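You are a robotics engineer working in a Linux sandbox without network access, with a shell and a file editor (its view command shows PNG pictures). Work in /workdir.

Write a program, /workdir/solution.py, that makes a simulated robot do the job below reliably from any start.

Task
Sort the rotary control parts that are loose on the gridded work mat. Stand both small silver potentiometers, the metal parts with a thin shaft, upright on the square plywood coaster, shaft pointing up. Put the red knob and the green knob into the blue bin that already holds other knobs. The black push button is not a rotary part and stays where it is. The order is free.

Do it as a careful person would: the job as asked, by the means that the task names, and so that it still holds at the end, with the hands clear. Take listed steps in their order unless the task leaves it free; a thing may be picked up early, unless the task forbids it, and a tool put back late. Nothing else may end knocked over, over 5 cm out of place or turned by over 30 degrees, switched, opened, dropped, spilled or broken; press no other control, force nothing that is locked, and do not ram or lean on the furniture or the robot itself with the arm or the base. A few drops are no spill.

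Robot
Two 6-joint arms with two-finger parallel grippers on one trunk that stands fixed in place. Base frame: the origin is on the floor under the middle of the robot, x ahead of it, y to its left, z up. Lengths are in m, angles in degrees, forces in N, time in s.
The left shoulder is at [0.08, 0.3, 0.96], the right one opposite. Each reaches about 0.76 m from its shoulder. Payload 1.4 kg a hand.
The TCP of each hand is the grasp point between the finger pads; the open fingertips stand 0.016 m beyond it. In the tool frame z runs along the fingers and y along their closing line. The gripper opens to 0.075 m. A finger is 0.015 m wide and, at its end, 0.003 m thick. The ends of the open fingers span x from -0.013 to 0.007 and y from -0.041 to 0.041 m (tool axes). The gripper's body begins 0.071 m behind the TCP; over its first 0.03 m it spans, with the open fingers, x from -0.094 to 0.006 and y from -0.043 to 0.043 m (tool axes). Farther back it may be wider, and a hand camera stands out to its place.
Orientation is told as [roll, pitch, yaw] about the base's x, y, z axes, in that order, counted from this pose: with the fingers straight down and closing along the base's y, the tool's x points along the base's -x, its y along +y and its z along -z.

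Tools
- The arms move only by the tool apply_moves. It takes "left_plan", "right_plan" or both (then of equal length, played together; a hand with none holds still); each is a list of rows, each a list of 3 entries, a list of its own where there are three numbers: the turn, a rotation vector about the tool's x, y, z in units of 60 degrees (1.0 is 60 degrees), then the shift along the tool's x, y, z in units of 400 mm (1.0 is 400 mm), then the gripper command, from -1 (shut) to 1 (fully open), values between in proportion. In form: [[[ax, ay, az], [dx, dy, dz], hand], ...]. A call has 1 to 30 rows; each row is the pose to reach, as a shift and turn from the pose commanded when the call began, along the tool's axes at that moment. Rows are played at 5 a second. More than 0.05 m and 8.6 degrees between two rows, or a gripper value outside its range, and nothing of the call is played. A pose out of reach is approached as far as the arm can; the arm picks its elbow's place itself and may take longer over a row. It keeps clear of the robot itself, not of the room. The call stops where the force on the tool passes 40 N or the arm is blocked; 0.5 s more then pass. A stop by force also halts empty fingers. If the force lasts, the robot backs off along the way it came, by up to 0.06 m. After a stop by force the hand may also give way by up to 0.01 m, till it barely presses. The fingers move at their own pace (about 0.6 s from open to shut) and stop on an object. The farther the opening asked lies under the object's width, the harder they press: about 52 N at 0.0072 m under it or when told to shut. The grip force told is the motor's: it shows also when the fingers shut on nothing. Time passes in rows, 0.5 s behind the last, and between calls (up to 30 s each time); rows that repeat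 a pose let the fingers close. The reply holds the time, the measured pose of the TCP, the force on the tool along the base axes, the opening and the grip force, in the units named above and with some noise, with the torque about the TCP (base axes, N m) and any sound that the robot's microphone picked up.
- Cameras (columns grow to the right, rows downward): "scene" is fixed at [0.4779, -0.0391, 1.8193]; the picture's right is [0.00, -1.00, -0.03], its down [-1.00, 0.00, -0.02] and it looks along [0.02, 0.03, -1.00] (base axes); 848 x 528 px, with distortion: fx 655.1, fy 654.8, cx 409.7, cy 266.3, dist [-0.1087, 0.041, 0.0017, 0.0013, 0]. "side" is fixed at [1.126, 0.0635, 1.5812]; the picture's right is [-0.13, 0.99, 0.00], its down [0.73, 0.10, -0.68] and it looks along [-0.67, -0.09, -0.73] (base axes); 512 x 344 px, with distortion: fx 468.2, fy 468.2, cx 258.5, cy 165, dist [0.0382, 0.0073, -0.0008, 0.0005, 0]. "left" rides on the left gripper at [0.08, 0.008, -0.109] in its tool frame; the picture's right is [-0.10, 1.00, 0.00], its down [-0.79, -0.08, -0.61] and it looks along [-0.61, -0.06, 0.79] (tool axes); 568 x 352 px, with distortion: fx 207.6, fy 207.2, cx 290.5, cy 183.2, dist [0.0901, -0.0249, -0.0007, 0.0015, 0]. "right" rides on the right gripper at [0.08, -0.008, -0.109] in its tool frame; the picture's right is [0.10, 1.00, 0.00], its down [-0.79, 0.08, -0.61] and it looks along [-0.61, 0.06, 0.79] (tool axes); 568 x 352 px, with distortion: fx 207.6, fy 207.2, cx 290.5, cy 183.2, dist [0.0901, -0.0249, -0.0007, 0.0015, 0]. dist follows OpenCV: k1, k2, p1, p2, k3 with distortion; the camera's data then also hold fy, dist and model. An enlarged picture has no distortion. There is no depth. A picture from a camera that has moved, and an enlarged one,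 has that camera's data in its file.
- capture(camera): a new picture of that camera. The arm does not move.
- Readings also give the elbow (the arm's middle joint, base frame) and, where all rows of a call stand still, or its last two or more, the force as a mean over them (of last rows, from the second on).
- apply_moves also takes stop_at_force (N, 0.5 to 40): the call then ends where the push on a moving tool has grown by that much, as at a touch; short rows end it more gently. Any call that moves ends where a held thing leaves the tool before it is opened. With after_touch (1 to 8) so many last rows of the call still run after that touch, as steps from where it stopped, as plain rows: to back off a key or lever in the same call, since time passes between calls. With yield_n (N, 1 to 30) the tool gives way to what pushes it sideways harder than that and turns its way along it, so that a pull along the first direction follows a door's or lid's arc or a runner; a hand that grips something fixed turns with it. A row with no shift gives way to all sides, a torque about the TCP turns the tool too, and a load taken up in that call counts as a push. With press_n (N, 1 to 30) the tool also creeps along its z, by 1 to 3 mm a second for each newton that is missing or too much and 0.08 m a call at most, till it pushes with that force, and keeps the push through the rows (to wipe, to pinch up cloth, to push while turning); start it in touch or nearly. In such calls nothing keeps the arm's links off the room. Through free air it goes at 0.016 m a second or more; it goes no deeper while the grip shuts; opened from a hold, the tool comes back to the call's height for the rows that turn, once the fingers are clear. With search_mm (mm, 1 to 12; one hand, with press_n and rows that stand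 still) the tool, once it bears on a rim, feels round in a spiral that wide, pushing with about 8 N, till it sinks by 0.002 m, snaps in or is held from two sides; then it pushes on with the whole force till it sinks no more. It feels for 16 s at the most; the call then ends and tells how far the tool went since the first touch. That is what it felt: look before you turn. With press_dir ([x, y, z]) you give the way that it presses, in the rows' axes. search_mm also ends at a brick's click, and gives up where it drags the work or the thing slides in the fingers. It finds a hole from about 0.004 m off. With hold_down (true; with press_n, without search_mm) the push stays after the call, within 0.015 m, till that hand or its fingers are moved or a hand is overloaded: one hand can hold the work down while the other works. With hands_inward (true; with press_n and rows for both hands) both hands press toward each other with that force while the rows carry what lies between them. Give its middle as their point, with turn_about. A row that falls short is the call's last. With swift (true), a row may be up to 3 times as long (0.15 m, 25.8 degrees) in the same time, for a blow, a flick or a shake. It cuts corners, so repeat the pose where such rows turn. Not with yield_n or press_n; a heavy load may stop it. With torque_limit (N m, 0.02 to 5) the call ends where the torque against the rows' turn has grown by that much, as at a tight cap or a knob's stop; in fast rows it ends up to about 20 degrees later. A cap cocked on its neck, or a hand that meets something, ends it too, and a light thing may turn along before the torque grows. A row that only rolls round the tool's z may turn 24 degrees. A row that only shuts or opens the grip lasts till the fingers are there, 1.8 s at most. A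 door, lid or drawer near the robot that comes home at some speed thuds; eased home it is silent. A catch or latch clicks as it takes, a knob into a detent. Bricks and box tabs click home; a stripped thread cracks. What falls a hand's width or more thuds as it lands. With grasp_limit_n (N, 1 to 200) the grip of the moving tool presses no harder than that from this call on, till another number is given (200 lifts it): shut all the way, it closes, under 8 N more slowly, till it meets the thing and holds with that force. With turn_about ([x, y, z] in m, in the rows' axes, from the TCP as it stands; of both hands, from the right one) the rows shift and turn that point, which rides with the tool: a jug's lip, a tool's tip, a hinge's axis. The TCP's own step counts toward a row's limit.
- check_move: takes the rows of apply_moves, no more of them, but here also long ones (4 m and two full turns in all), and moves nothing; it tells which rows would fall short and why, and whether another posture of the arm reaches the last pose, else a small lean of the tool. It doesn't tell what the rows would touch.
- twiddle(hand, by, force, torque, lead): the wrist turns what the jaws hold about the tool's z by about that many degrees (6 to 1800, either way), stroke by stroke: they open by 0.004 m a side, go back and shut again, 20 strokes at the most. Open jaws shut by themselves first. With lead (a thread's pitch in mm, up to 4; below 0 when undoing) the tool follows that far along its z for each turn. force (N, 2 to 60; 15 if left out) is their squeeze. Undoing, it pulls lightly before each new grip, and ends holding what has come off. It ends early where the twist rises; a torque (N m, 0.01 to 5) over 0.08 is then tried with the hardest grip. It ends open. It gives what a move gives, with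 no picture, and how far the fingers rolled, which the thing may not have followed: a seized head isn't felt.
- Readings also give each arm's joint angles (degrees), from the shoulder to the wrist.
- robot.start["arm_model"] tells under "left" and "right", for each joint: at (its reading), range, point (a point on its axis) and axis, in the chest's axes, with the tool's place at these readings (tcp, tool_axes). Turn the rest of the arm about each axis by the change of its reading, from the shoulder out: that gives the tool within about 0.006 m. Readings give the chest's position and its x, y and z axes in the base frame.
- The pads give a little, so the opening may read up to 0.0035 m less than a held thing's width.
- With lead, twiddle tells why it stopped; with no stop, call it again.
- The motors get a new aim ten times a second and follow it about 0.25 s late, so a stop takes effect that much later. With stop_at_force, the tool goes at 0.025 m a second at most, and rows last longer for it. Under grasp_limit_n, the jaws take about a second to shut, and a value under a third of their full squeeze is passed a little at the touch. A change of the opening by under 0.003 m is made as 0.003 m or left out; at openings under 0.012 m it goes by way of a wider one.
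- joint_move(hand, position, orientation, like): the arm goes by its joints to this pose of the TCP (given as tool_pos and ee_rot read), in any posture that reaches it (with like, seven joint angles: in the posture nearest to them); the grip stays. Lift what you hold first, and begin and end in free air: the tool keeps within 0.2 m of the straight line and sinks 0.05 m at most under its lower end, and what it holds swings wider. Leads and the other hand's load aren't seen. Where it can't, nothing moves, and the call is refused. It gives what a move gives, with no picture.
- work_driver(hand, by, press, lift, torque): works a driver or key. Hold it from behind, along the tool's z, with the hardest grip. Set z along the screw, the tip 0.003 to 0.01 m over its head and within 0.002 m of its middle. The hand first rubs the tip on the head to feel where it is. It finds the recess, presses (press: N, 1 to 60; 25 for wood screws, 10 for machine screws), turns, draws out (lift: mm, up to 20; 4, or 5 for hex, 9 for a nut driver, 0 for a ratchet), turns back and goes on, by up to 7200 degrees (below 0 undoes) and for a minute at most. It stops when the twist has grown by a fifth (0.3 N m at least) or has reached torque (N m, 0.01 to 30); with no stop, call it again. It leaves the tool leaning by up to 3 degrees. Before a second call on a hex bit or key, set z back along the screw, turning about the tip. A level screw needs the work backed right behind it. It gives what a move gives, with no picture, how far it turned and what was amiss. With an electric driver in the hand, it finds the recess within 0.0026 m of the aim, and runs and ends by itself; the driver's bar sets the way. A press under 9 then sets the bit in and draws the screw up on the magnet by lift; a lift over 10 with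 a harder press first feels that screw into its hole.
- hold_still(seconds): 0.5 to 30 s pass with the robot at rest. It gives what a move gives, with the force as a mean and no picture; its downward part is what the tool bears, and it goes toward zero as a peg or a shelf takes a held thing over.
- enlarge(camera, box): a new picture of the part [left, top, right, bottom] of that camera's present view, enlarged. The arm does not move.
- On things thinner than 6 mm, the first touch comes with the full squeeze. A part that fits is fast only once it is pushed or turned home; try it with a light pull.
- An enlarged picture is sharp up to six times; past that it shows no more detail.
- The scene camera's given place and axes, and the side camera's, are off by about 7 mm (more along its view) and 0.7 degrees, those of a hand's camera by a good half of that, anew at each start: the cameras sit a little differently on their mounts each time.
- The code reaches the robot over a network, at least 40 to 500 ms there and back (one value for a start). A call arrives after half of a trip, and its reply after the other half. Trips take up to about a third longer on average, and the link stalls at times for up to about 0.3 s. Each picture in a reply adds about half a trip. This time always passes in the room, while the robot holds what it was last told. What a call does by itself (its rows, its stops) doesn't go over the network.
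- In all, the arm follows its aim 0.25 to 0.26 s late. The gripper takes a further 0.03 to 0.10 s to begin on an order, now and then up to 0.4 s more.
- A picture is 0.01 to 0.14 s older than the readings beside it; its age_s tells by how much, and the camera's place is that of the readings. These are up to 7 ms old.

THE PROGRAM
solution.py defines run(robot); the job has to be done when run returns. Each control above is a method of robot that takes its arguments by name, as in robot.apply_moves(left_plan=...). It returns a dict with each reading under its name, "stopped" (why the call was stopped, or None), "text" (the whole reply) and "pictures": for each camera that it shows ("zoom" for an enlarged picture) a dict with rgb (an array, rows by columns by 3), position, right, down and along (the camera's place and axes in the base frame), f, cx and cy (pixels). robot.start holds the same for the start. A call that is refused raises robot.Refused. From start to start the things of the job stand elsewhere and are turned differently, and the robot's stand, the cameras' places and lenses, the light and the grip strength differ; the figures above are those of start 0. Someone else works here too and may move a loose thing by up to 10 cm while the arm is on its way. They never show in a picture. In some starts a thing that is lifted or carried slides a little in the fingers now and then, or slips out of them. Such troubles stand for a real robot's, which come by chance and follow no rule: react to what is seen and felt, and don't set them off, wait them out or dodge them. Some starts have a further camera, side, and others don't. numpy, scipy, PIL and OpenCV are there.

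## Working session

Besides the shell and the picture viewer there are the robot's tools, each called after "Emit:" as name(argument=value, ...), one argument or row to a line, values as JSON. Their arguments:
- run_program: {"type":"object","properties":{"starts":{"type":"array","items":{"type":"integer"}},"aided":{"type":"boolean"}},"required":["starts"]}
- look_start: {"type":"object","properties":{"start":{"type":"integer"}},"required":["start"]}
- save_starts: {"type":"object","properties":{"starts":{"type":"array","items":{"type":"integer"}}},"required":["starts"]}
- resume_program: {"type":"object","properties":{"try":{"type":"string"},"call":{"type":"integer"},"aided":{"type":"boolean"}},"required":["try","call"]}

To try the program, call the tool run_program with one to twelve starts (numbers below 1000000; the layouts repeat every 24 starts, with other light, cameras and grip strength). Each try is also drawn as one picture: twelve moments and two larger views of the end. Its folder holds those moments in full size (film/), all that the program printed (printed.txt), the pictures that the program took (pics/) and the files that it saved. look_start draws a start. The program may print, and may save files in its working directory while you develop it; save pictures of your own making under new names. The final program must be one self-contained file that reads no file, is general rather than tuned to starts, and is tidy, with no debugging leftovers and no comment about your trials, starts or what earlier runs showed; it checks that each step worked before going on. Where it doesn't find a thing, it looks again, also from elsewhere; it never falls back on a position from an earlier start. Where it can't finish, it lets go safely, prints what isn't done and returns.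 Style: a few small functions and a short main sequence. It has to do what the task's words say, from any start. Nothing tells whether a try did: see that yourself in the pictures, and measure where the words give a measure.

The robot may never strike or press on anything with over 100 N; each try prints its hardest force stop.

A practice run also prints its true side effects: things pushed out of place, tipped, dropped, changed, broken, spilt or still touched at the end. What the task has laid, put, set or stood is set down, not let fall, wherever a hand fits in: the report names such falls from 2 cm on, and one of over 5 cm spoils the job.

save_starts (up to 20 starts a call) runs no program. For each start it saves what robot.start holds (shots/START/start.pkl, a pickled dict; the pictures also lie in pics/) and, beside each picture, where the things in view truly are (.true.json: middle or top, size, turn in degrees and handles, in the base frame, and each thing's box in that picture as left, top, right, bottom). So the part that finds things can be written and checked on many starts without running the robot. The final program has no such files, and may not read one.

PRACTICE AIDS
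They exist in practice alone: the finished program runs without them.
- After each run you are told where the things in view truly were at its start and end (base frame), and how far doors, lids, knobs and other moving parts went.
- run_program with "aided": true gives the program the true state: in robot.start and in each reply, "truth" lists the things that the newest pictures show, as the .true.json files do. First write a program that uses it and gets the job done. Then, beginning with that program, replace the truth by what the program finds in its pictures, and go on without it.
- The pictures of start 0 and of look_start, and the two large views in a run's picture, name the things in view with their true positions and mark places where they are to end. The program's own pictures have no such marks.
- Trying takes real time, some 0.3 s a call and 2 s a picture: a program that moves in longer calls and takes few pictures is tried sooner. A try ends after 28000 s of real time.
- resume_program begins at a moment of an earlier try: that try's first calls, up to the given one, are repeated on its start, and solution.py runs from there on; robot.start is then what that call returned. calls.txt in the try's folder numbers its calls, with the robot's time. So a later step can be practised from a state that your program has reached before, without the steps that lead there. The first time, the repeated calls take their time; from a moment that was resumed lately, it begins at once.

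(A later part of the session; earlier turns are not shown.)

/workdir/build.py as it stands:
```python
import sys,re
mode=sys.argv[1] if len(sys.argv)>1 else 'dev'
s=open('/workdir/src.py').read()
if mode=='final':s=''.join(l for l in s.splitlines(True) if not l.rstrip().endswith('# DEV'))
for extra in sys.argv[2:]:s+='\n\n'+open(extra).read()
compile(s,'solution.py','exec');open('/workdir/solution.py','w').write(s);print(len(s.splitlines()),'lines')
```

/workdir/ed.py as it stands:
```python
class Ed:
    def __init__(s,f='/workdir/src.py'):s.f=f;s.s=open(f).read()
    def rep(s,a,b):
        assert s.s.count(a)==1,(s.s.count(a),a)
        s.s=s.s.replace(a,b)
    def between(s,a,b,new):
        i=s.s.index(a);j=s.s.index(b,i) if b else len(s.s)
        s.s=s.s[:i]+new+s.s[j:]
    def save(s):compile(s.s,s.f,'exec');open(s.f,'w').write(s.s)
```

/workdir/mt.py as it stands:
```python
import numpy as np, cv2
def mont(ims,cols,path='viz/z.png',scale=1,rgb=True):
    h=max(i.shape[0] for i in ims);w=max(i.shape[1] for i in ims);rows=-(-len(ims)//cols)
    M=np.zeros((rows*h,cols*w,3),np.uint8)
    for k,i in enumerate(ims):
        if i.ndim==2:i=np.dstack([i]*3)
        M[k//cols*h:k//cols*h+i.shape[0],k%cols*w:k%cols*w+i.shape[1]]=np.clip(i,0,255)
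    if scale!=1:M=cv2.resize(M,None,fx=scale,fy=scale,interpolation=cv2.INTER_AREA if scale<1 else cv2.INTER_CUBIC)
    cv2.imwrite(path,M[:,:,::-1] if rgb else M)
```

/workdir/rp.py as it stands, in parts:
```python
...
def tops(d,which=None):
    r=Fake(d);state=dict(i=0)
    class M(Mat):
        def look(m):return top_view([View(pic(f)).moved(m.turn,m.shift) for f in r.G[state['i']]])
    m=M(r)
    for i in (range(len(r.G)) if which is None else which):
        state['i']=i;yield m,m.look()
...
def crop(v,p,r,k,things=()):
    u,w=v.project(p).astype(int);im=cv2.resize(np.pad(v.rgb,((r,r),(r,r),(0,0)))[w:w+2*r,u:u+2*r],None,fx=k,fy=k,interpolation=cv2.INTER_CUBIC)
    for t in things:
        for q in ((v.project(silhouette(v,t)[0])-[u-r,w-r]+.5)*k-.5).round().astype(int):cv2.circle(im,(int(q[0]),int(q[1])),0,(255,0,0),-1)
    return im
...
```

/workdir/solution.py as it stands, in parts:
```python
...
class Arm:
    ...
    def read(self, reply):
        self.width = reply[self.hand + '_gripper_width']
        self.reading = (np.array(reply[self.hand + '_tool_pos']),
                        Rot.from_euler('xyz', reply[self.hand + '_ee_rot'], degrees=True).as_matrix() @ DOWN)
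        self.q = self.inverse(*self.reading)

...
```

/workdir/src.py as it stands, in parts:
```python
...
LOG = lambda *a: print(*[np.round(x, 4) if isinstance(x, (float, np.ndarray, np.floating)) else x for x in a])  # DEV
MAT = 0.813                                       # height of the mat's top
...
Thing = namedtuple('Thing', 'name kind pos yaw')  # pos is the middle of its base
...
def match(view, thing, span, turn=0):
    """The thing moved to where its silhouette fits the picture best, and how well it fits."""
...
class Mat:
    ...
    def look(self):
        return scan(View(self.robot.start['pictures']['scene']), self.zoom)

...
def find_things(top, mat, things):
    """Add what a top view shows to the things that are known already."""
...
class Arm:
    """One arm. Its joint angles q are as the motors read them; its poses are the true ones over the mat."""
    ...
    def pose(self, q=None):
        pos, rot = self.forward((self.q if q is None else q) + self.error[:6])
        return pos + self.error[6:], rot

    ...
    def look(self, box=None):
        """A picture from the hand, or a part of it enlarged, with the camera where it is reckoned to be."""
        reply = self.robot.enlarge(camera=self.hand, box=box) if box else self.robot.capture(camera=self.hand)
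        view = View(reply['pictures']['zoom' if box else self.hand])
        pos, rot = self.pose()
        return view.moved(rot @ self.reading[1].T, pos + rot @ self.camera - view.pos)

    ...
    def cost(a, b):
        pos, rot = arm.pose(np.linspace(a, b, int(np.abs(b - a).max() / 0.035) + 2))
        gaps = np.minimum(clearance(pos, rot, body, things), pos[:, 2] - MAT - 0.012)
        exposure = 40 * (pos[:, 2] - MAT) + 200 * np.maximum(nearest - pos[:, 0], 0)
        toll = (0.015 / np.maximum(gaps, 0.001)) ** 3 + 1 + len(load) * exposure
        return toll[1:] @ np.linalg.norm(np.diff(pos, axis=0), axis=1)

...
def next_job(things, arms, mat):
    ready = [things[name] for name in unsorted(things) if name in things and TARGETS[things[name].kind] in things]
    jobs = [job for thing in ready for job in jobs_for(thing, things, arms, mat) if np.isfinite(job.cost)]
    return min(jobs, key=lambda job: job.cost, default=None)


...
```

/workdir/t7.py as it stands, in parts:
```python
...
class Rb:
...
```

View /workdir/viz/z.png

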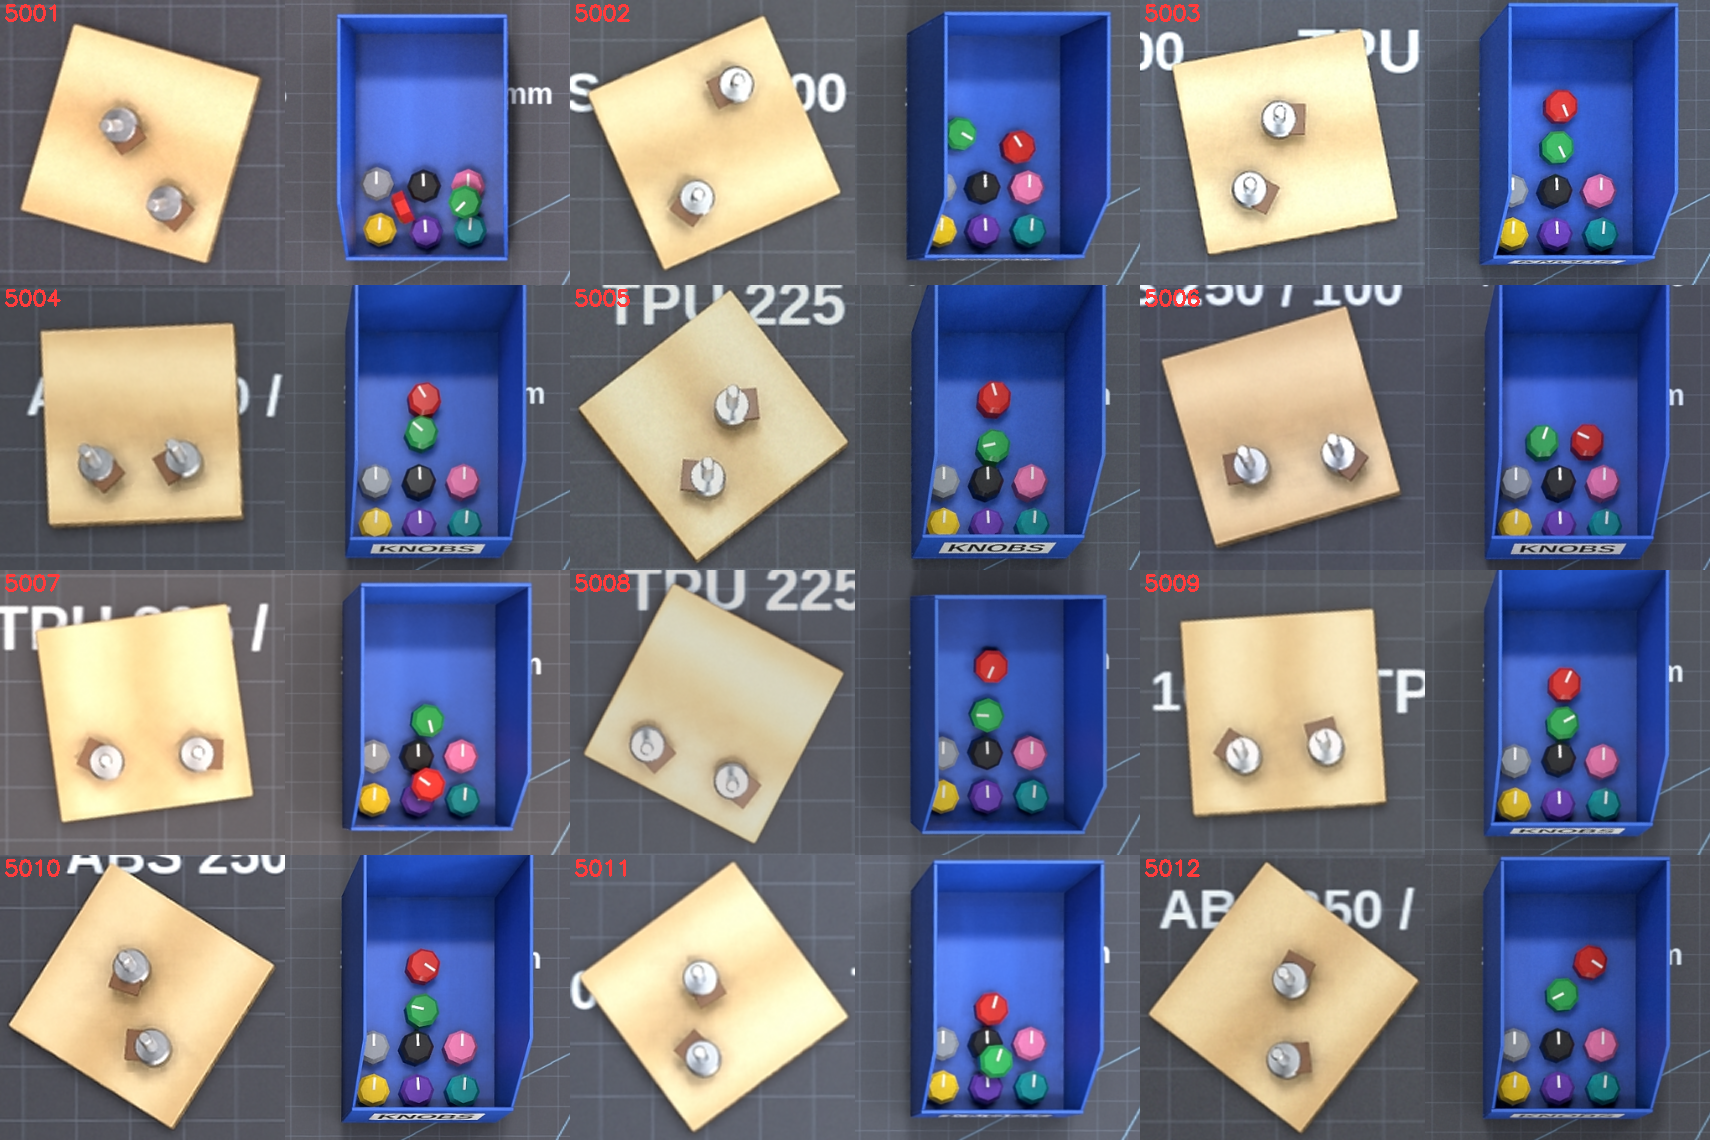

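```bash
cd /workdir && sed -n 1,34p solution.py && grep -n "#" solution.py | cut -c1-170 && python - <<'E'
import ast,collections
s=open('solution.py').read();t=ast.parse(s)
loads=collections.Counter(n.id for n in ast.walk(t) if isinstance(n,ast.Name) and isinstance(n.ctx,ast.Load))
attrs=collections.Counter(n.attr for n in ast.walk(t) if isinstance(n,ast.Attribute) and isinstance(n.ctx,ast.Load))
for n in ast.walk(t):
    if isinstance(n,(ast.FunctionDef,ast.ClassDef)) and not loads[n.name] and not attrs[n.name]: print('unused def',n.name)
    if isinstance(n,ast.FunctionDef):
        st={x.id for x in ast.walk(n) if isinstance(x,ast.Name) and isinstance(x.ctx,ast.Store)}|{a.arg for a in n.args.args}
        ld={x.id for x in ast.walk(n) if isinstance(x,ast.Name) and isinstance(x.ctx,ast.Load)}
        if st-ld-{'_'}: print(n.name,'unused',st-ld-{'_'})
    if isinstance(n,ast.Attribute) and isinstance(n.ctx,ast.Store) and not attrs[n.attr]: print('attr',n.attr)
    if isinstance(n,(ast.Import,ast.ImportFrom)):
        for a in n.names:
            if not loads[a.asname or a.name]: print('import',a.name)
for n in t.body:
    if isinstance(n,ast.Assign):
        for x in ast.walk(n.targets[0]):
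            if isinstance(x,ast.Name) and not loads[x.id]: print('const',x.id)
print('longest',sorted(((n.end_lineno-n.lineno+1,n.name) for n in ast.walk(t) if isinstance(n,ast.FunctionDef)),reverse=True)[:5])
print([i+1 for i,l in enumerate(s.splitlines()) if len(l)>128], 'open(' in s, 'truth' in s)
E
tail -32 solution.py
```

```text
"""Stand the potentiometers on the coaster and put the red and the green knob into the bin.

The mat's grid is the common ruler: the scene camera places the things on it, and each hand
camera tells where on it the hand truly is. Lengths are in m, joint angles in rad, yaw and tilt in degrees.
"""
from collections import namedtuple
from contextlib import suppress
from itertools import product

import cv2
import numpy as np
from scipy import ndimage as ndi
from scipy.optimize import least_squares
from scipy.spatial.transform import Rotation as Rot

MAT = 0.813                                       # height of the mat's top
PITCH = np.array([0.0248, 0.0249])                # its grid, along x and y
AREA = np.array([[0.40, -0.60], [0.95, 0.62]])    # the part of the bench that is searched
PIXEL = 0.0007                                    # of the top views
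UP = np.array([0.0, 0.0, 1.0])
COASTER_TOP, BIN_FLOOR, KNOB_HEIGHT = 0.005, 0.003, 0.012
BIN_STOCK = -0.02                                 # the bin's own knobs lie in front of this x, from its middle

POTS, KNOBS = ('first potentiometer', 'second potentiometer'), ('red knob', 'green knob')
NAMES = POTS + KNOBS + ('button', 'coaster', 'bin')
TARGETS = {'pot': 'coaster', 'fallen': 'coaster', 'knob': 'bin'}

Thing = namedtuple('Thing', 'name kind pos yaw')  # pos is the middle of its base


class Trouble(Exception):
    """A step did not work out, so the mat has to be looked at anew."""


16:MAT = 0.813                                       # height of the mat's top
17:PITCH = np.array([0.0248, 0.0249])                # its grid, along x and y
18:AREA = np.array([[0.40, -0.60], [0.95, 0.62]])    # the part of the bench that is searched
19:PIXEL = 0.0007                                    # of the top views
22:BIN_STOCK = -0.02                                 # the bin's own knobs lie in front of this x, from its middle
28:Thing = namedtuple('Thing', 'name kind pos yaw')  # pos is the middle of its base
35:# Shapes
58:SHAPES['fallen'] = [part[:, ::-1] + [-0.0035, 0, 0.0085] for part in SHAPES['pot']]   # on its side, shaft along x
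60:                        (2.4, 0, 17.2), (-18.1, 0, 5), (-27, 0, -10)]) / 1000   # as the hand's camera sees it
63:# Pictures
318:# Finding the things
351:    labels = blue * ndi.label(ndi.maximum_filter(blue, 61))[0]   # glare may part the area
449:# Arms
451:LINKS = np.array([0.264, 0.2522, 0.074])          # upper arm, forearm, wrist
452:REACH = 0.5152                                    # of the first two, with the elbow still a little bent
453:HAND = np.array([0.0437, 0, 0.1665])              # from the wrist to the TCP, tool axes
456:FRICTION = np.radians([[-0.18, -1.1, -0.6, -0.25, -0.2, -0.2], [0.18, 0.8, 0.45, 0.3, 0.2, 0.2]])   # lag, each way
457:RUN_UP = np.radians([0, -4, 3.5, -1, 0, 0])       # a little way up and back, with every pitch joint taking part
653:# Planning
854:# Doing the job
856:LEAST_FITS = {'pot': 0.17, 'fallen': -1, 'knob': 0.28, 'coaster': 0.32, 'bin': 0.2}   # of outlines, seen from a hand
find_bin unused {'things'}
find_coaster unused {'things'}
route unused {'total'}
unused def __init__
unused def __init__
unused def __init__
locate unused {'pos'}
longest [(31, 'fit_grid'), (24, 'line_points'), (23, 'jobs_for'), (22, 'route'), (22, 'locate')]
[400] False False
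        print(f'Looking again: {trouble}.')
        back_out(job, things)
        return False


def next_job(things, arms, mat):
    ready = [things[name] for name in unsorted(things) if name in things and TARGETS[things[name].kind] in things]
    jobs = [job for thing in ready for job in jobs_for(thing, things, arms, mat) if np.isfinite(job.cost)]
    return min(jobs, key=lambda job: job.cost, default=None)


def run(robot):
    things, stowed = {}, []
    try:
        arms = [Arm(robot, hand) for hand in ('left', 'right')]
        for arm in arms:
            park(arm, [])
        mat = Mat(robot)
        things = find_things(mat.first, mat, {})
        arms = [arm for arm in arms if calibrate(arm, mat, things.values())]
        things = survey(mat, arms)
        for _ in range(16):
            job = arms and next_job(things, arms, mat)
            if not job:
                break
            if transfer(job, mat, things) and job.target is things.get('bin'):
                stowed.append(job.thing._replace(pos=job.spot))
            park(job.arm, things.values())
            things = survey(mat, arms, stowed)
    except (Trouble, robot.Refused) as trouble:
        print(f'Giving up: {trouble}.')
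    print('Not in place: ' + ', '.join(unsorted(things)) if unsorted(things) else 'All four parts are in their places.')
```

```bash
cd /workdir && cat > p4.py <<'E'
from ed import Ed
e=Ed()
e.rep("    total, a, b = min(((c + cost(a, b) + d, a, b)","    _, a, b = min(((c + cost(a, b) + d, a, b)")
e.rep("LOG('    route cost', total, 'via'","LOG('    route cost', _, 'via'")
e.rep('''        view = self.look()
        pos, rot = self.pose()

        def usable''','''        view, rot = self.look(), self.pose()[1]
        pos = self.pose()[0]  # DEV

        def usable''')
e.rep('''    found = [(*match(top, Thing('pot', 'pot', pos, 0), 0.009), evidence, needed) for pos, evidence, needed in likely if evidence > 0.6]
''','''    found = [(*match(top, Thing('pot', 'pot', pos, 0), 0.009), evidence, needed)
             for pos, evidence, needed in likely if evidence > 0.6]
''')
e.save()
E
cp solution.py old/final_025.py; python p4.py && python build.py final && diff old/final_025.py solution.py; cp src.py old/src_v6.py
```

```text
1041 lines
400c400,401
<     found = [(*match(top, Thing('pot', 'pot', pos, 0), 0.009), evidence, needed) for pos, evidence, needed in likely if evidence > 0.6]
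---
>     found = [(*match(top, Thing('pot', 'pot', pos, 0), 0.009), evidence, needed)
>              for pos, evidence, needed in likely if evidence > 0.6]
611,612c612
<         view = self.look()
<         pos, rot = self.pose()
---
>         view, rot = self.look(), self.pose()[1]
850c850
<     total, a, b = min(((c + cost(a, b) + d, a, b) for c, a in starts for d, b in ends), key=lambda way: way[0])
---
>     _, a, b = min(((c + cost(a, b) + d, a, b) for c, a in starts for d, b in ends), key=lambda way: way[0])
```

Emit:
run_program(
  starts=[5013,5014,5015,5016,5017,5018,5019,5020,5021,5022,5023,5024],
)

```text
start 5013: the program ran to its end; ended at 382 s after 174 calls; force stops 0; side effects: none; picture: runs/026_start5013/film.png
truly, at the start (base frame, m): potentiometer middle [0.697, 0.135, 0.824], turned 135.0 degrees; plywood coaster middle [0.722, 0.241, 0.815], turned -67.0 degrees; potentiometer middle [0.688, 0.339, 0.824], turned 100.0 degrees; molded knob middle [0.589, -0.153, 0.819], turned -85.0 degrees; bin for knobs top [0.705, -0.056, 0.816], turned -90.0 degrees; molded knob middle [0.649, 0.07, 0.819], turned -32.0 degrees; arcade button middle [0.555, 0.124, 0.823], turned -90.0 degrees; molded knob middle [0.634, -0.09, 0.822], turned -94.0 degrees; molded knob middle [0.634, -0.052, 0.822], turned -87.0 degrees; molded knob middle [0.67, -0.088, 0.822], turned -91.0 degrees; molded knob middle [0.67, -0.052, 0.822], turned -88.0 degrees; molded knob middle [0.634, -0.015, 0.822], turned -94.0 degrees; molded knob middle [0.67, -0.015, 0.822], turned -90.0 degrees; bin for knobs middle [0.705, -0.056, 0.858], turned -90.0 degrees; gridded work mat middle [0.785, 0.189, 0.811], turned -90.0 degrees; middle cabinet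 first drawer middle [0.697, 0.4, 0.595], slid to 0.0 (shut 0.0, open 0.383)
truly, at the end (base frame, m): potentiometer middle [0.729, 0.247, 0.829], turned 146.0 degrees; plywood coaster middle [0.722, 0.241, 0.815], turned -67.0 degrees; potentiometer middle [0.695, 0.252, 0.829], turned 90.0 degrees; molded knob middle [0.704, -0.075, 0.822], turned -122.0 degrees; bin for knobs top [0.705, -0.056, 0.816], turned -90.0 degrees; molded knob middle [0.714, -0.037, 0.822], turned -48.0 degrees; arcade button middle [0.555, 0.124, 0.823], turned -90.0 degrees
truly, parts that move: middle cabinet first drawer slides from 0 (shut) to 383 (open) mm: 0 at the start, 0 to 0 on the way, 0 at the end; wide cabinet first drawer slides from 0 (shut) to 317 (open) mm: 0 at the start, 0 to 0 on the way, 0 at the end; middle cabinet second drawer slides from 0 (shut) to 383 (open) mm: 0 at the start, 0 to 0 on the way, 0 at the end
All four parts are in their places.

start 5014: the program ran to its end; ended at 404 s after 157 calls; force stops 0; side effects: none; picture: runs/026_start5014/film.png
truly, at the start (base frame, m): potentiometer middle [0.702, 0.13, 0.824], turned 6.0 degrees; plywood coaster middle [0.71, 0.244, 0.815], turned -23.0 degrees; potentiometer middle [0.56, 0.17, 0.824], turned 174.0 degrees; molded knob middle [0.613, 0.0, 0.819], turned -49.0 degrees; bin for knobs top [0.681, -0.13, 0.816], turned -90.0 degrees; molded knob middle [0.636, 0.098, 0.819], turned 110.0 degrees; molded knob middle [0.61, -0.164, 0.822], turned -94.0 degrees; molded knob middle [0.61, -0.126, 0.822], turned -87.0 degrees; arcade button middle [0.531, 0.05, 0.823], turned -90.0 degrees; molded knob middle [0.646, -0.162, 0.822], turned -91.0 degrees; molded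 knob middle [0.61, -0.089, 0.822], turned -94.0 degrees; molded knob middle [0.646, -0.126, 0.822], turned -88.0 degrees; molded knob middle [0.646, -0.089, 0.822], turned -90.0 degrees; bin for knobs middle [0.681, -0.13, 0.858], turned -90.0 degrees; gridded work mat middle [0.761, 0.115, 0.811], turned -90.0 degrees
truly, at the end (base frame, m): potentiometer middle [0.8, 0.136, 0.824], turned 11.0 degrees; plywood coaster middle [0.71, 0.244, 0.815], turned -23.0 degrees; potentiometer middle [0.681, 0.234, 0.829], turned -178.0 degrees; molded knob middle [0.676, -0.133, 0.822], turned -48.0 degrees; bin for knobs top [0.681, -0.13, 0.816], turned -90.0 degrees; molded knob middle [0.716, -0.129, 0.822], turned 65.0 degrees; molded knob middle [0.61, -0.164, 0.822], turned -94.0 degrees; arcade button middle [0.531, 0.05, 0.823], turned -90.0 degrees; molded knob middle [0.61, -0.126, 0.822], turned -87.0 degrees; molded knob middle [0.646, -0.162, 0.822], turned -91.0 degrees
truly, parts that move: wide cabinet first drawer slides from 0 (shut) to 317 (open) mm: 0 at the start, 0 to 0 on the way, 0 at the end
Looking again: the first potentiometer is not in the fingers.
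Not in place: first potentiometer

start 5015: the program ran to its end; ended at 300 s after 123 calls; force stops 0; side effects: none; picture: runs/026_start5015/film.png
truly, at the start (base frame, m): potentiometer middle [0.539, -0.032, 0.824], turned -134.0 degrees; plywood coaster middle [0.766, 0.151, 0.815], turned -120.0 degrees; potentiometer middle [0.646, 0.205, 0.824], turned 38.0 degrees; molded knob middle [0.54, -0.332, 0.819], turned 16.0 degrees; bin for knobs top [0.705, -0.256, 0.816], turned -90.0 degrees; molded knob middle [0.627, -0.145, 0.819], turned 61.0 degrees; molded knob middle [0.634, -0.29, 0.822], turned -94.0 degrees; molded knob middle [0.634, -0.252, 0.822], turned -87.0 degrees; molded knob middle [0.634, -0.215, 0.822], turned -94.0 degrees; molded knob middle [0.67, -0.288, 0.822], turned -91.0 degrees; arcade button middle [0.555, -0.076, 0.823], turned -90.0 degrees; molded knob middle [0.67, -0.252, 0.822], turned -88.0 degrees; molded knob middle [0.67, -0.215, 0.822], turned -90.0 degrees; bin for knobs middle [0.705, -0.256, 0.858], turned -90.0 degrees; middle cabinet first drawer middle [0.697, 0.4, 0.595], slid to 0.0 (shut 0.0, open 0.383)
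truly, at the end (base frame, m): potentiometer middle [0.751, 0.183, 0.829], turned -117.0 degrees; plywood coaster middle [0.766, 0.151, 0.815], turned -120.0 degrees; potentiometer middle [0.738, 0.142, 0.829], turned 32.0 degrees; molded knob middle [0.713, -0.253, 0.822], turned 22.0 degrees; bin for knobs top [0.705, -0.256, 0.816], turned -90.0 degrees; molded knob middle [0.74, -0.256, 0.822], turned 67.0 degrees; molded knob middle [0.634, -0.29, 0.822], turned -94.0 degrees; molded knob middle [0.634, -0.252, 0.822], turned -87.0 degrees; molded knob middle [0.634, -0.215, 0.822], turned -94.0 degrees; molded knob middle [0.67, -0.288, 0.822], turned -91.0 degrees; molded knob middle [0.67, -0.252, 0.822], turned -88.0 degrees; arcade button middle [0.555, -0.076, 0.823], turned -90.0 degrees; molded knob middle [0.67, -0.215, 0.822], turned -90.0 degrees; bin for knobs middle [0.705, -0.256, 0.858], turned -90.0 degrees
truly, parts that move: middle cabinet first drawer slides from 0 (shut) to 383 (open) mm: 0 at the start, 0 to 0 on the way, 0 at the end; wide cabinet first drawer slides from 0 (shut) to 317 (open) mm: 0 at the start, 0 to 0 on the way, 0 at the end
All four parts are in their places.

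start 5016: the program ran to its end; ended at 340 s after 137 calls; force stops 0; side effects: none; picture: runs/026_start5016/film.png
truly, at the start (base frame, m): potentiometer middle [0.555, 0.0, 0.824], turned -115.0 degrees; plywood coaster middle [0.62, 0.239, 0.815], turned -132.0 degrees; potentiometer middle [0.602, 0.151, 0.824], turned 122.0 degrees; molded knob middle [0.553, -0.275, 0.819], turned -22.0 degrees; bin for knobs top [0.705, -0.221, 0.816], turned -90.0 degrees; molded knob middle [0.533, -0.174, 0.819], turned -163.0 degrees; molded knob middle [0.634, -0.255, 0.822], turned -94.0 degrees; molded knob middle [0.634, -0.217, 0.822], turned -87.0 degrees; molded knob middle [0.634, -0.18, 0.822], turned -94.0 degrees; molded knob middle [0.67, -0.253, 0.822], turned -91.0 degrees; molded knob middle [0.67, -0.217, 0.822], turned -88.0 degrees; molded knob middle [0.67, -0.18, 0.822], turned -90.0 degrees; arcade button middle [0.555, -0.041, 0.823], turned -90.0 degrees; bin for knobs middle [0.705, -0.221, 0.858], turned -90.0 degrees; middle cabinet first drawer middle [0.697, 0.4, 0.595], slid to 0.0 (shut 0.0, open 0.383)
truly, at the end (base frame, m): potentiometer middle [0.588, 0.235, 0.829], turned -47.0 degrees; plywood coaster middle [0.62, 0.239, 0.815], turned -132.0 degrees; potentiometer middle [0.623, 0.247, 0.829], turned 128.0 degrees; molded knob middle [0.744, -0.221, 0.822], turned -22.0 degrees; bin for knobs top [0.705, -0.221, 0.816], turned -90.0 degrees; molded knob middle [0.703, -0.223, 0.822], turned -174.0 degrees; molded knob middle [0.634, -0.255, 0.822], turned -94.0 degrees; molded knob middle [0.634, -0.217, 0.822], turned -87.0 degrees; molded knob middle [0.634, -0.18, 0.822], turned -94.0 degrees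; molded knob middle [0.67, -0.253, 0.822], turned -91.0 degrees; molded knob middle [0.67, -0.217, 0.822], turned -88.0 degrees; molded knob middle [0.67, -0.18, 0.822], turned -90.0 degrees; arcade button middle [0.555, -0.041, 0.823], turned -90.0 degrees; bin for knobs middle [0.705, -0.221, 0.858], turned -90.0 degrees
truly, parts that move: middle cabinet first drawer slides from 0 (shut) to 383 (open) mm: 0 at the start, 0 to 0 on the way, 0 at the end; wide cabinet first drawer slides from 0 (shut) to 317 (open) mm: 0 at the start, 0 to 0 on the way, 0 at the end
All four parts are in their places.

start 5017: the program ran to its end; ended at 338 s after 137 calls; force stops 0; side effects: none; picture: runs/026_start5017/film.png
truly, at the start (base frame, m): potentiometer middle [0.543, 0.178, 0.824], turned -95.0 degrees; plywood coaster middle [0.719, 0.246, 0.815], turned -117.0 degrees; potentiometer middle [0.593, 0.245, 0.824], turned -131.0 degrees; molded knob middle [0.527, -0.096, 0.819], turned -19.0 degrees; bin for knobs top [0.705, -0.186, 0.816], turned -90.0 degrees; molded knob middle [0.618, -0.088, 0.819], turned 143.0 degrees; molded knob middle [0.634, -0.22, 0.822], turned -94.0 degrees; molded knob middle [0.634, -0.182, 0.822], turned -87.0 degrees; molded knob middle [0.634, -0.145, 0.822], turned -94.0 degrees; molded knob middle [0.67, -0.218, 0.822], turned -91.0 degrees; molded knob middle [0.67, -0.182, 0.822], turned -88.0 degrees; molded knob middle [0.67, -0.145, 0.822], turned -90.0 degrees; arcade button middle [0.555, -0.006, 0.823], turned -90.0 degrees; bin for knobs middle [0.705, -0.186, 0.858], turned -90.0 degrees; middle cabinet first drawer middle [0.697, 0.35, 0.595], slid to 0.0 (shut 0.0, open 0.383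); wide cabinet first drawer middle [0.684, -0.26, 0.543], slid to 0.0 (shut 0.0, open 0.317)
truly, at the end (base frame, m): potentiometer middle [0.709, 0.272, 0.829], turned -92.0 degrees; plywood coaster middle [0.719, 0.246, 0.815], turned -117.0 degrees; potentiometer middle [0.69, 0.235, 0.829], turned -115.0 degrees; molded knob middle [0.702, -0.188, 0.822], turned -42.0 degrees; bin for knobs top [0.705, -0.186, 0.816], turned -90.0 degrees; molded knob middle [0.742, -0.187, 0.822], turned 179.0 degrees; molded knob middle [0.634, -0.22, 0.822], turned -94.0 degrees; molded knob middle [0.634, -0.182, 0.822], turned -87.0 degrees; molded knob middle [0.67, -0.218, 0.822], turned -91.0 degrees; molded knob middle [0.634, -0.145, 0.822], turned -94.0 degrees; molded knob middle [0.67, -0.182, 0.822], turned -88.0 degrees
truly, parts that move: middle cabinet first drawer slides from 0 (shut) to 383 (open) mm: 0 at the start, 0 to 0 on the way, 0 at the end; wide cabinet first drawer slides from 0 (shut) to 317 (open) mm: 0 at the start, 0 to 0 on the way, 0 at the end
All four parts are in their places.

start 5018: the program ran to its end; ended at 391 s after 159 calls; force stops 0; side effects: none; picture: runs/026_start5018/film.png
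truly, at the start (base frame, m): potentiometer middle [0.675, 0.165, 0.824], turned -97.0 degrees; plywood coaster middle [0.782, 0.207, 0.815], turned -27.0 degrees; potentiometer middle [0.557, 0.251, 0.824], turned 45.0 degrees; molded knob middle [0.569, -0.032, 0.819], turned -20.0 degrees; bin for knobs top [0.726, -0.08, 0.816], turned -90.0 degrees; molded knob middle [0.712, 0.085, 0.819], turned -106.0 degrees; arcade button middle [0.576, 0.1, 0.823], turned -90.0 degrees; molded knob middle [0.655, -0.114, 0.822], turned -94.0 degrees; molded knob middle [0.655, -0.076, 0.822], turned -87.0 degrees; molded knob middle [0.691, -0.112, 0.822], turned -91.0 degrees; molded knob middle [0.655, -0.039, 0.822], turned -94.0 degrees; molded knob middle [0.691, -0.076, 0.822], turned -88.0 degrees; molded knob middle [0.691, -0.039, 0.822], turned -90.0 degrees; bin for knobs middle [0.726, -0.08, 0.858], turned -90.0 degrees; gridded work mat middle [0.806, 0.165, 0.811], turned -90.0 degrees
truly, at the end (base frame, m): potentiometer middle [0.76, 0.232, 0.829], turned -96.0 degrees; plywood coaster middle [0.782, 0.207, 0.815], turned -27.0 degrees; potentiometer middle [0.742, 0.194, 0.829], turned 46.0 degrees; molded knob middle [0.724, -0.101, 0.822], turned -62.0 degrees; bin for knobs top [0.726, -0.08, 0.816], turned -90.0 degrees; molded knob middle [0.726, -0.056, 0.822], turned -127.0 degrees; arcade button middle [0.576, 0.1, 0.823], turned -90.0 degrees
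truly, parts that move: middle cabinet first drawer slides from 0 (shut) to 383 (open) mm: 0 at the start, 0 to 0 on the way, 0 at the end; wide cabinet first drawer slides from 0 (shut) to 317 (open) mm: 0 at the start, 0 to 0 on the way, 0 at the end
All four parts are in their places.

start 5019: the program ran to its end; ended at 359 s after 142 calls; force stops 0; side effects: none; picture: runs/026_start5019/film.png
truly, at the start (base frame, m): potentiometer middle [0.614, -0.066, 0.824], turned 80.0 degrees; plywood coaster middle [0.658, 0.108, 0.815], turned -59.0 degrees; potentiometer middle [0.529, 0.052, 0.824], turned -112.0 degrees; molded knob middle [0.558, -0.169, 0.819], turned -21.0 degrees; bin for knobs top [0.705, -0.241, 0.816], turned -90.0 degrees; molded knob middle [0.663, -0.098, 0.819], turned 16.0 degrees; molded knob middle [0.634, -0.275, 0.822], turned -94.0 degrees; molded knob middle [0.634, -0.237, 0.822], turned -87.0 degrees; molded knob middle [0.634, -0.2, 0.822], turned -94.0 degrees; molded knob middle [0.67, -0.273, 0.822], turned -91.0 degrees; molded knob middle [0.67, -0.237, 0.822], turned -88.0 degrees; arcade button middle [0.555, -0.061, 0.823], turned -90.0 degrees; molded knob middle [0.67, -0.2, 0.822], turned -90.0 degrees; bin for knobs middle [0.705, -0.241, 0.858], turned -90.0 degrees; middle cabinet first drawer middle [0.697, 0.4, 0.595], slid to 0.0 (shut 0.0, open 0.383)
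truly, at the end (base frame, m): potentiometer middle [0.669, 0.104, 0.829], turned 96.0 degrees; plywood coaster middle [0.658, 0.108, 0.815], turned -59.0 degrees; potentiometer middle [0.632, 0.115, 0.829], turned -98.0 degrees; molded knob middle [0.702, -0.239, 0.822], turned -28.0 degrees; bin for knobs top [0.705, -0.241, 0.816], turned -90.0 degrees; molded knob middle [0.736, -0.241, 0.822], turned 4.0 degrees; molded knob middle [0.634, -0.275, 0.822], turned -94.0 degrees; molded knob middle [0.634, -0.237, 0.822], turned -87.0 degrees; molded knob middle [0.634, -0.2, 0.822], turned -94.0 degrees; molded knob middle [0.67, -0.273, 0.822], turned -91.0 degrees; molded knob middle [0.67, -0.237, 0.822], turned -88.0 degrees; molded knob middle [0.67, -0.2, 0.822], turned -90.0 degrees; arcade button middle [0.555, -0.061, 0.823], turned -90.0 degrees; bin for knobs middle [0.705, -0.241, 0.858], turned -90.0 degrees
truly, parts that move: middle cabinet first drawer slides from 0 (shut) to 383 (open) mm: 0 at the start, 0 to 0 on the way, 0 at the end; wide cabinet first drawer slides from 0 (shut) to 317 (open) mm: 0 at the start, 0 to 0 on the way, 0 at the end
All four parts are in their places.

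start 5020: the program ran to its end; ended at 300 s after 136 calls; force stops 0; side effects: none; picture: runs/026_start5020/film.png
truly, at the start (base frame, m): potentiometer middle [0.643, 0.023, 0.824], turned -124.0 degrees; plywood coaster middle [0.704, 0.247, 0.815], turned -127.0 degrees; potentiometer middle [0.668, 0.076, 0.824], turned -68.0 degrees; molded knob middle [0.522, -0.205, 0.819], turned 111.0 degrees; bin for knobs top [0.705, -0.16, 0.816], turned -90.0 degrees; molded knob middle [0.561, -0.04, 0.819], turned -152.0 degrees; molded knob middle [0.634, -0.194, 0.822], turned -94.0 degrees; molded knob middle [0.634, -0.156, 0.822], turned -87.0 degrees; molded knob middle [0.67, -0.192, 0.822], turned -91.0 degrees; molded knob middle [0.634, -0.119, 0.822], turned -94.0 degrees; molded knob middle [0.67, -0.156, 0.822], turned -88.0 degrees; arcade button middle [0.555, 0.02, 0.823], turned -90.0 degrees; molded knob middle [0.67, -0.119, 0.822], turned -90.0 degrees; bin for knobs middle [0.705, -0.16, 0.858], turned -90.0 degrees; gridded work mat middle [0.785, 0.085, 0.811], turned -90.0 degrees
truly, at the end (base frame, m): potentiometer middle [0.676, 0.244, 0.829], turned -122.0 degrees; plywood coaster middle [0.704, 0.247, 0.815], turned -127.0 degrees; potentiometer middle [0.718, 0.249, 0.829], turned -48.0 degrees; molded knob middle [0.707, -0.156, 0.822], turned 106.0 degrees; bin for knobs top [0.705, -0.16, 0.816], turned -90.0 degrees; molded knob middle [0.737, -0.162, 0.822], turned 178.0 degrees; molded knob middle [0.634, -0.194, 0.822], turned -94.0 degrees; molded knob middle [0.634, -0.156, 0.822], turned -87.0 degrees; molded knob middle [0.67, -0.192, 0.822], turned -91.0 degrees; molded knob middle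 [0.634, -0.119, 0.822], turned -94.0 degrees; molded knob middle [0.67, -0.156, 0.822], turned -88.0 degrees
truly, parts that move: wide cabinet first drawer slides from 0 (shut) to 317 (open) mm: 0 at the start, 0 to 0 on the way, 0 at the end
All four parts are in their places.

start 5021: the program ran to its end; ended at 345 s after 141 calls; force stops 0; side effects: none; picture: runs/026_start5021/film.png
truly, at the start (base frame, m): potentiometer middle [0.515, 0.306, 0.824], turned -144.0 degrees; plywood coaster middle [0.701, 0.267, 0.815], turned 143.0 degrees; potentiometer middle [0.56, 0.402, 0.824], turned -145.0 degrees; molded knob middle [0.555, 0.022, 0.819], turned -38.0 degrees; bin for knobs top [0.705, 0.043, 0.816], turned -90.0 degrees; molded knob middle [0.683, 0.138, 0.819], turned -104.0 degrees; molded knob middle [0.634, 0.009, 0.822], turned -94.0 degrees; molded knob middle [0.67, 0.011, 0.822], turned -91.0 degrees; molded knob middle [0.634, 0.047, 0.822], turned -87.0 degrees; molded knob middle [0.67, 0.047, 0.822], turned -88.0 degrees
truly, at the end (base frame, m): potentiometer middle [0.672, 0.265, 0.829], turned -159.0 degrees; plywood coaster middle [0.701, 0.267, 0.815], turned 143.0 degrees; potentiometer middle [0.713, 0.269, 0.829], turned -157.0 degrees; molded knob middle [0.704, 0.065, 0.822], turned 3.0 degrees; bin for knobs top [0.705, 0.043, 0.816], turned -90.0 degrees; molded knob middle [0.715, 0.021, 0.822], turned -71.0 degrees; arcade button middle [0.555, 0.223, 0.823], turned -90.0 degrees
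truly, parts that move: wide cabinet first drawer slides from 0 (shut) to 317 (open) mm: 0 at the start, 0 to 0 on the way, 0 at the end; middle cabinet first drawer slides from 0 (shut) to 383 (open) mm: 0 at the start, 0 to 0 on the way, 0 at the end; middle cabinet second drawer slides from 0 (shut) to 383 (open) mm: 0 at the start, 0 to 0 on the way, 0 at the end
All four parts are in their places.

start 5022: the program ran to its end; ended at 326 s after 128 calls; force stops 0; side effects: none; picture: runs/026_start5022/film.png
truly, at the start (base frame, m): potentiometer middle [0.604, 0.074, 0.824], turned 174.0 degrees; plywood coaster middle [0.515, 0.205, 0.815], turned 150.0 degrees; potentiometer middle [0.536, 0.339, 0.824], turned -74.0 degrees; molded knob middle [0.551, -0.109, 0.819], turned -25.0 degrees; bin for knobs top [0.685, -0.13, 0.816], turned -90.0 degrees; molded knob middle [0.507, -0.005, 0.819], turned -147.0 degrees; molded knob middle [0.614, -0.164, 0.822], turned -94.0 degrees; molded knob middle [0.614, -0.126, 0.822], turned -87.0 degrees; arcade button middle [0.535, 0.05, 0.823], turned -90.0 degrees; molded knob middle [0.65, -0.162, 0.822], turned -91.0 degrees; molded knob middle [0.614, -0.089, 0.822], turned -94.0 degrees; molded knob middle [0.65, -0.126, 0.822], turned -88.0 degrees; molded knob middle [0.65, -0.089, 0.822], turned -90.0 degrees; bin for knobs middle [0.685, -0.13, 0.858], turned -90.0 degrees; gridded work mat middle [0.765, 0.115, 0.811], turned -90.0 degrees
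truly, at the end (base frame, m): potentiometer middle [0.521, 0.177, 0.829], turned -149.0 degrees; plywood coaster middle [0.515, 0.205, 0.815], turned 150.0 degrees; potentiometer middle [0.513, 0.216, 0.829], turned -81.0 degrees; molded knob middle [0.684, -0.127, 0.822], turned -37.0 degrees; bin for knobs top [0.685, -0.13, 0.816], turned -90.0 degrees; molded knob middle [0.715, -0.128, 0.822], turned -177.0 degrees; molded knob middle [0.614, -0.164, 0.822], turned -94.0 degrees; molded knob middle [0.614, -0.126, 0.822], turned -87.0 degrees; arcade button middle [0.535, 0.05, 0.823], turned -90.0 degrees; molded knob middle [0.65, -0.162, 0.822], turned -91.0 degrees; molded knob middle [0.614, -0.089, 0.822], turned -94.0 degrees; molded knob middle [0.65, -0.126, 0.822], turned -88.0 degrees
truly, parts that move: middle cabinet second drawer slides from 0 (shut) to 383 (open) mm: 0 at the start, 0 to 0 on the way, 0 at the end; wide cabinet first drawer slides from 0 (shut) to 317 (open) mm: 0 at the start, 0 to 0 on the way, 0 at the end; middle cabinet first drawer slides from 0 (shut) to 383 (open) mm: 0 at the start, 0 to 0 on the way, 0 at the end
Looking again: the second potentiometer is not where it should be.
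All four parts are in their places.

start 5023: the program ran to its end; ended at 383 s after 163 calls; force stops 0; side effects: none; picture: runs/026_start5023/film.png
truly, at the start (base frame, m): potentiometer middle [0.517, 0.189, 0.824], turned 33.0 degrees; plywood coaster middle [0.74, 0.232, 0.815], turned -22.0 degrees; potentiometer middle [0.664, 0.152, 0.824], turned -93.0 degrees; molded knob middle [0.523, -0.109, 0.819], turned 52.0 degrees; bin for knobs top [0.705, -0.104, 0.816], turned -90.0 degrees; molded knob middle [0.662, 0.044, 0.819], turned -6.0 degrees; arcade button middle [0.555, 0.076, 0.823], turned -90.0 degrees; molded knob middle [0.634, -0.138, 0.822], turned -94.0 degrees; molded knob middle [0.634, -0.1, 0.822], turned -87.0 degrees; molded knob middle [0.67, -0.136, 0.822], turned -91.0 degrees; molded knob middle [0.634, -0.063, 0.822], turned -94.0 degrees; molded knob middle [0.67, -0.1, 0.822], turned -88.0 degrees; molded knob middle [0.67, -0.063, 0.822], turned -90.0 degrees; bin for knobs middle [0.705, -0.104, 0.858], turned -90.0 degrees; gridded work mat middle [0.785, 0.141, 0.811], turned -90.0 degrees; middle cabinet first drawer middle [0.697, 0.4, 0.595], slid to 0.0 (shut 0.0, open 0.383)
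truly, at the end (base frame, m): potentiometer middle [0.713, 0.218, 0.829], turned 39.0 degrees; plywood coaster middle [0.74, 0.232, 0.815], turned -22.0 degrees; potentiometer middle [0.729, 0.257, 0.829], turned -109.0 degrees; molded knob middle [0.7, -0.107, 0.822], turned 28.0 degrees; bin for knobs top [0.705, -0.104, 0.816], turned -90.0 degrees; molded knob middle [0.742, -0.105, 0.822], turned -29.0 degrees; arcade button middle [0.555, 0.076, 0.823], turned -90.0 degrees; molded knob middle [0.634, -0.138, 0.822], turned -94.0 degrees
truly, parts that move: middle cabinet first drawer slides from 0 (shut) to 383 (open) mm: 0 at the start, 0 to 0 on the way, 0 at the end; wide cabinet first drawer slides from 0 (shut) to 317 (open) mm: 0 at the start, 0 to 0 on the way, 0 at the end; middle cabinet second drawer slides from 0 (shut) to 383 (open) mm: 0 at the start, 0 to 0 on the way, 0 at the end
Looking again: the first potentiometer is not where it should be.
All four parts are in their places.

start 5024: the program ran to its end; ended at 311 s after 131 calls; force stops 0; side effects: none; picture: runs/026_start5024/film.png
truly, at the start (base frame, m): potentiometer middle [0.604, 0.052, 0.824], turned 54.0 degrees; plywood coaster middle [0.726, 0.196, 0.815], turned -120.0 degrees; potentiometer middle [0.617, -0.031, 0.824], turned 30.0 degrees; molded knob middle [0.635, -0.128, 0.819], turned 137.0 degrees; bin for knobs top [0.716, -0.23, 0.816], turned -90.0 degrees; molded knob middle [0.526, -0.137, 0.819], turned -12.0 degrees; molded knob middle [0.645, -0.264, 0.822], turned -94.0 degrees; molded knob middle [0.645, -0.226, 0.822], turned -87.0 degrees; molded knob middle [0.645, -0.189, 0.822], turned -94.0 degrees; molded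 knob middle [0.681, -0.262, 0.822], turned -91.0 degrees; molded knob middle [0.681, -0.226, 0.822], turned -88.0 degrees; arcade button middle [0.566, -0.05, 0.823], turned -90.0 degrees; molded knob middle [0.681, -0.189, 0.822], turned -90.0 degrees; bin for knobs middle [0.716, -0.23, 0.858], turned -90.0 degrees
truly, at the end (base frame, m): potentiometer middle [0.696, 0.189, 0.829], turned 59.0 degrees; plywood coaster middle [0.726, 0.196, 0.815], turned -120.0 degrees; potentiometer middle [0.718, 0.225, 0.829], turned 42.0 degrees; molded knob middle [0.749, -0.231, 0.822], turned 160.0 degrees; bin for knobs top [0.716, -0.23, 0.816], turned -90.0 degrees; molded knob middle [0.71, -0.227, 0.822], turned -14.0 degrees; molded knob middle [0.645, -0.264, 0.822], turned -94.0 degrees; molded knob middle [0.645, -0.226, 0.822], turned -87.0 degrees; molded knob middle [0.645, -0.189, 0.822], turned -94.0 degrees; molded knob middle [0.681, -0.262, 0.822], turned -91.0 degrees; molded knob middle [0.681, -0.226, 0.822], turned -88.0 degrees; arcade button middle [0.566, -0.05, 0.823], turned -90.0 degrees; molded knob middle [0.681, -0.189, 0.822], turned -90.0 degrees
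truly, parts that move: middle cabinet first drawer slides from 0 (shut) to 383 (open) mm: 0 at the start, 0 to 0 on the way, 0 at the end; wide cabinet first drawer slides from 0 (shut) to 317 (open) mm: 0 at the start, 0 to 0 on the way, 0 at the end
All four parts are in their places.
```

```bash
cd /workdir; cat > t28.py <<'E'
from rp import *
from mt import mont
d='runs/026_start5014'
ims=[];src.LOG=lambda *a:None
for m,top in tops(d):
    th=find_things(top,m,{})
    print({k:(v.kind,*v.pos[:2].round(3).tolist()) for k,v in th.items() if 'pot' in k})
    ims.append(crop(top,np.array([.68,.1,MAT]),330,.62))
mont(ims,4,rgb=True)
src.LOG=LOG
th=find_things(top,m,{})
import t7
src.LOG=LOG
arms=[Arm(t7.Rb(),h) for h in('left','right')]
print(next_job(th,arms,m))
E
python t28.py 2>&1 | cut -c1-220; grep -c . runs/026_start5014/calls.txt; tail -22 runs/026_start5014/calls.txt | cut -c1-100
```

```text
{'first potentiometer': ('pot', 0.715, 0.131), 'second potentiometer': ('pot', 0.572, 0.17)}
{'first potentiometer': ('pot', 0.715, 0.131), 'second potentiometer': ('pot', 0.573, 0.17)}
{'first potentiometer': ('pot', 0.715, 0.131), 'second potentiometer': ('pot', 0.692, 0.234)}
{'first potentiometer': ('pot', 0.692, 0.234), 'second potentiometer': ('pot', 0.812, 0.137)}
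{'first potentiometer': ('pot', 0.692, 0.234), 'second potentiometer': ('pot', 0.812, 0.137)}
{'first potentiometer': ('pot', 0.812, 0.137), 'second potentiometer': ('pot', 0.692, 0.234)}
{'first potentiometer': ('pot', 0.692, 0.234), 'second potentiometer': ('pot', 0.812, 0.137)}
   bin [ 0.6929 -0.1287  0.813 ] -0.4 1.0 0.64
   coaster [0.7226 0.2445 0.813 ] -23 0.97 0.77
   red [ 0.7294 -0.1276  0.816 ] 0.94 0.61
   green [ 0.6883 -0.1313  0.816 ] 0.93 0.52
   pots [(0.8123, 0.1366, 0.813, 0.93, 0.48), (0.6925, 0.2341, 0.818, 0.96, 0.46)]
   button [0.5435 0.0509 0.813 ] [0.75, 0.57]
      left second potentiometer cost inf inf (-60, 0) (-60, 0) [-0.0198  0.0301  0.005 ]
      right second potentiometer cost inf inf (-60, 0) (-60, 0) [-0.0198  0.0301  0.005 ]
      left second potentiometer cost inf inf (-60, 0) (-60, 0) [ 0.525 -0.09   0.813]
      right second potentiometer cost inf inf (-60, 0) (-60, 0) [ 0.525 -0.09   0.813]
None
157
136 359.4 s apply_moves
137 362.0 s apply_moves
138 364.5 s apply_moves
139 369.3 s apply_moves
140 370.7 s apply_moves
141 370.9 s capture
142 376.2 s apply_moves
143 378.5 s apply_moves
144 380.6 s apply_moves
145 382.8 s apply_moves
146 385.9 s apply_moves
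147 390.6 s apply_moves
148 397.3 s apply_moves
149 401.6 s apply_moves
150 402.5 s joint_move
151 402.7 s enlarge
152 402.9 s enlarge
153 403.2 s enlarge
154 403.5 s enlarge
155 403.8 s enlarge
156 404.0 s enlarge
157 404.3 s enlarge
```

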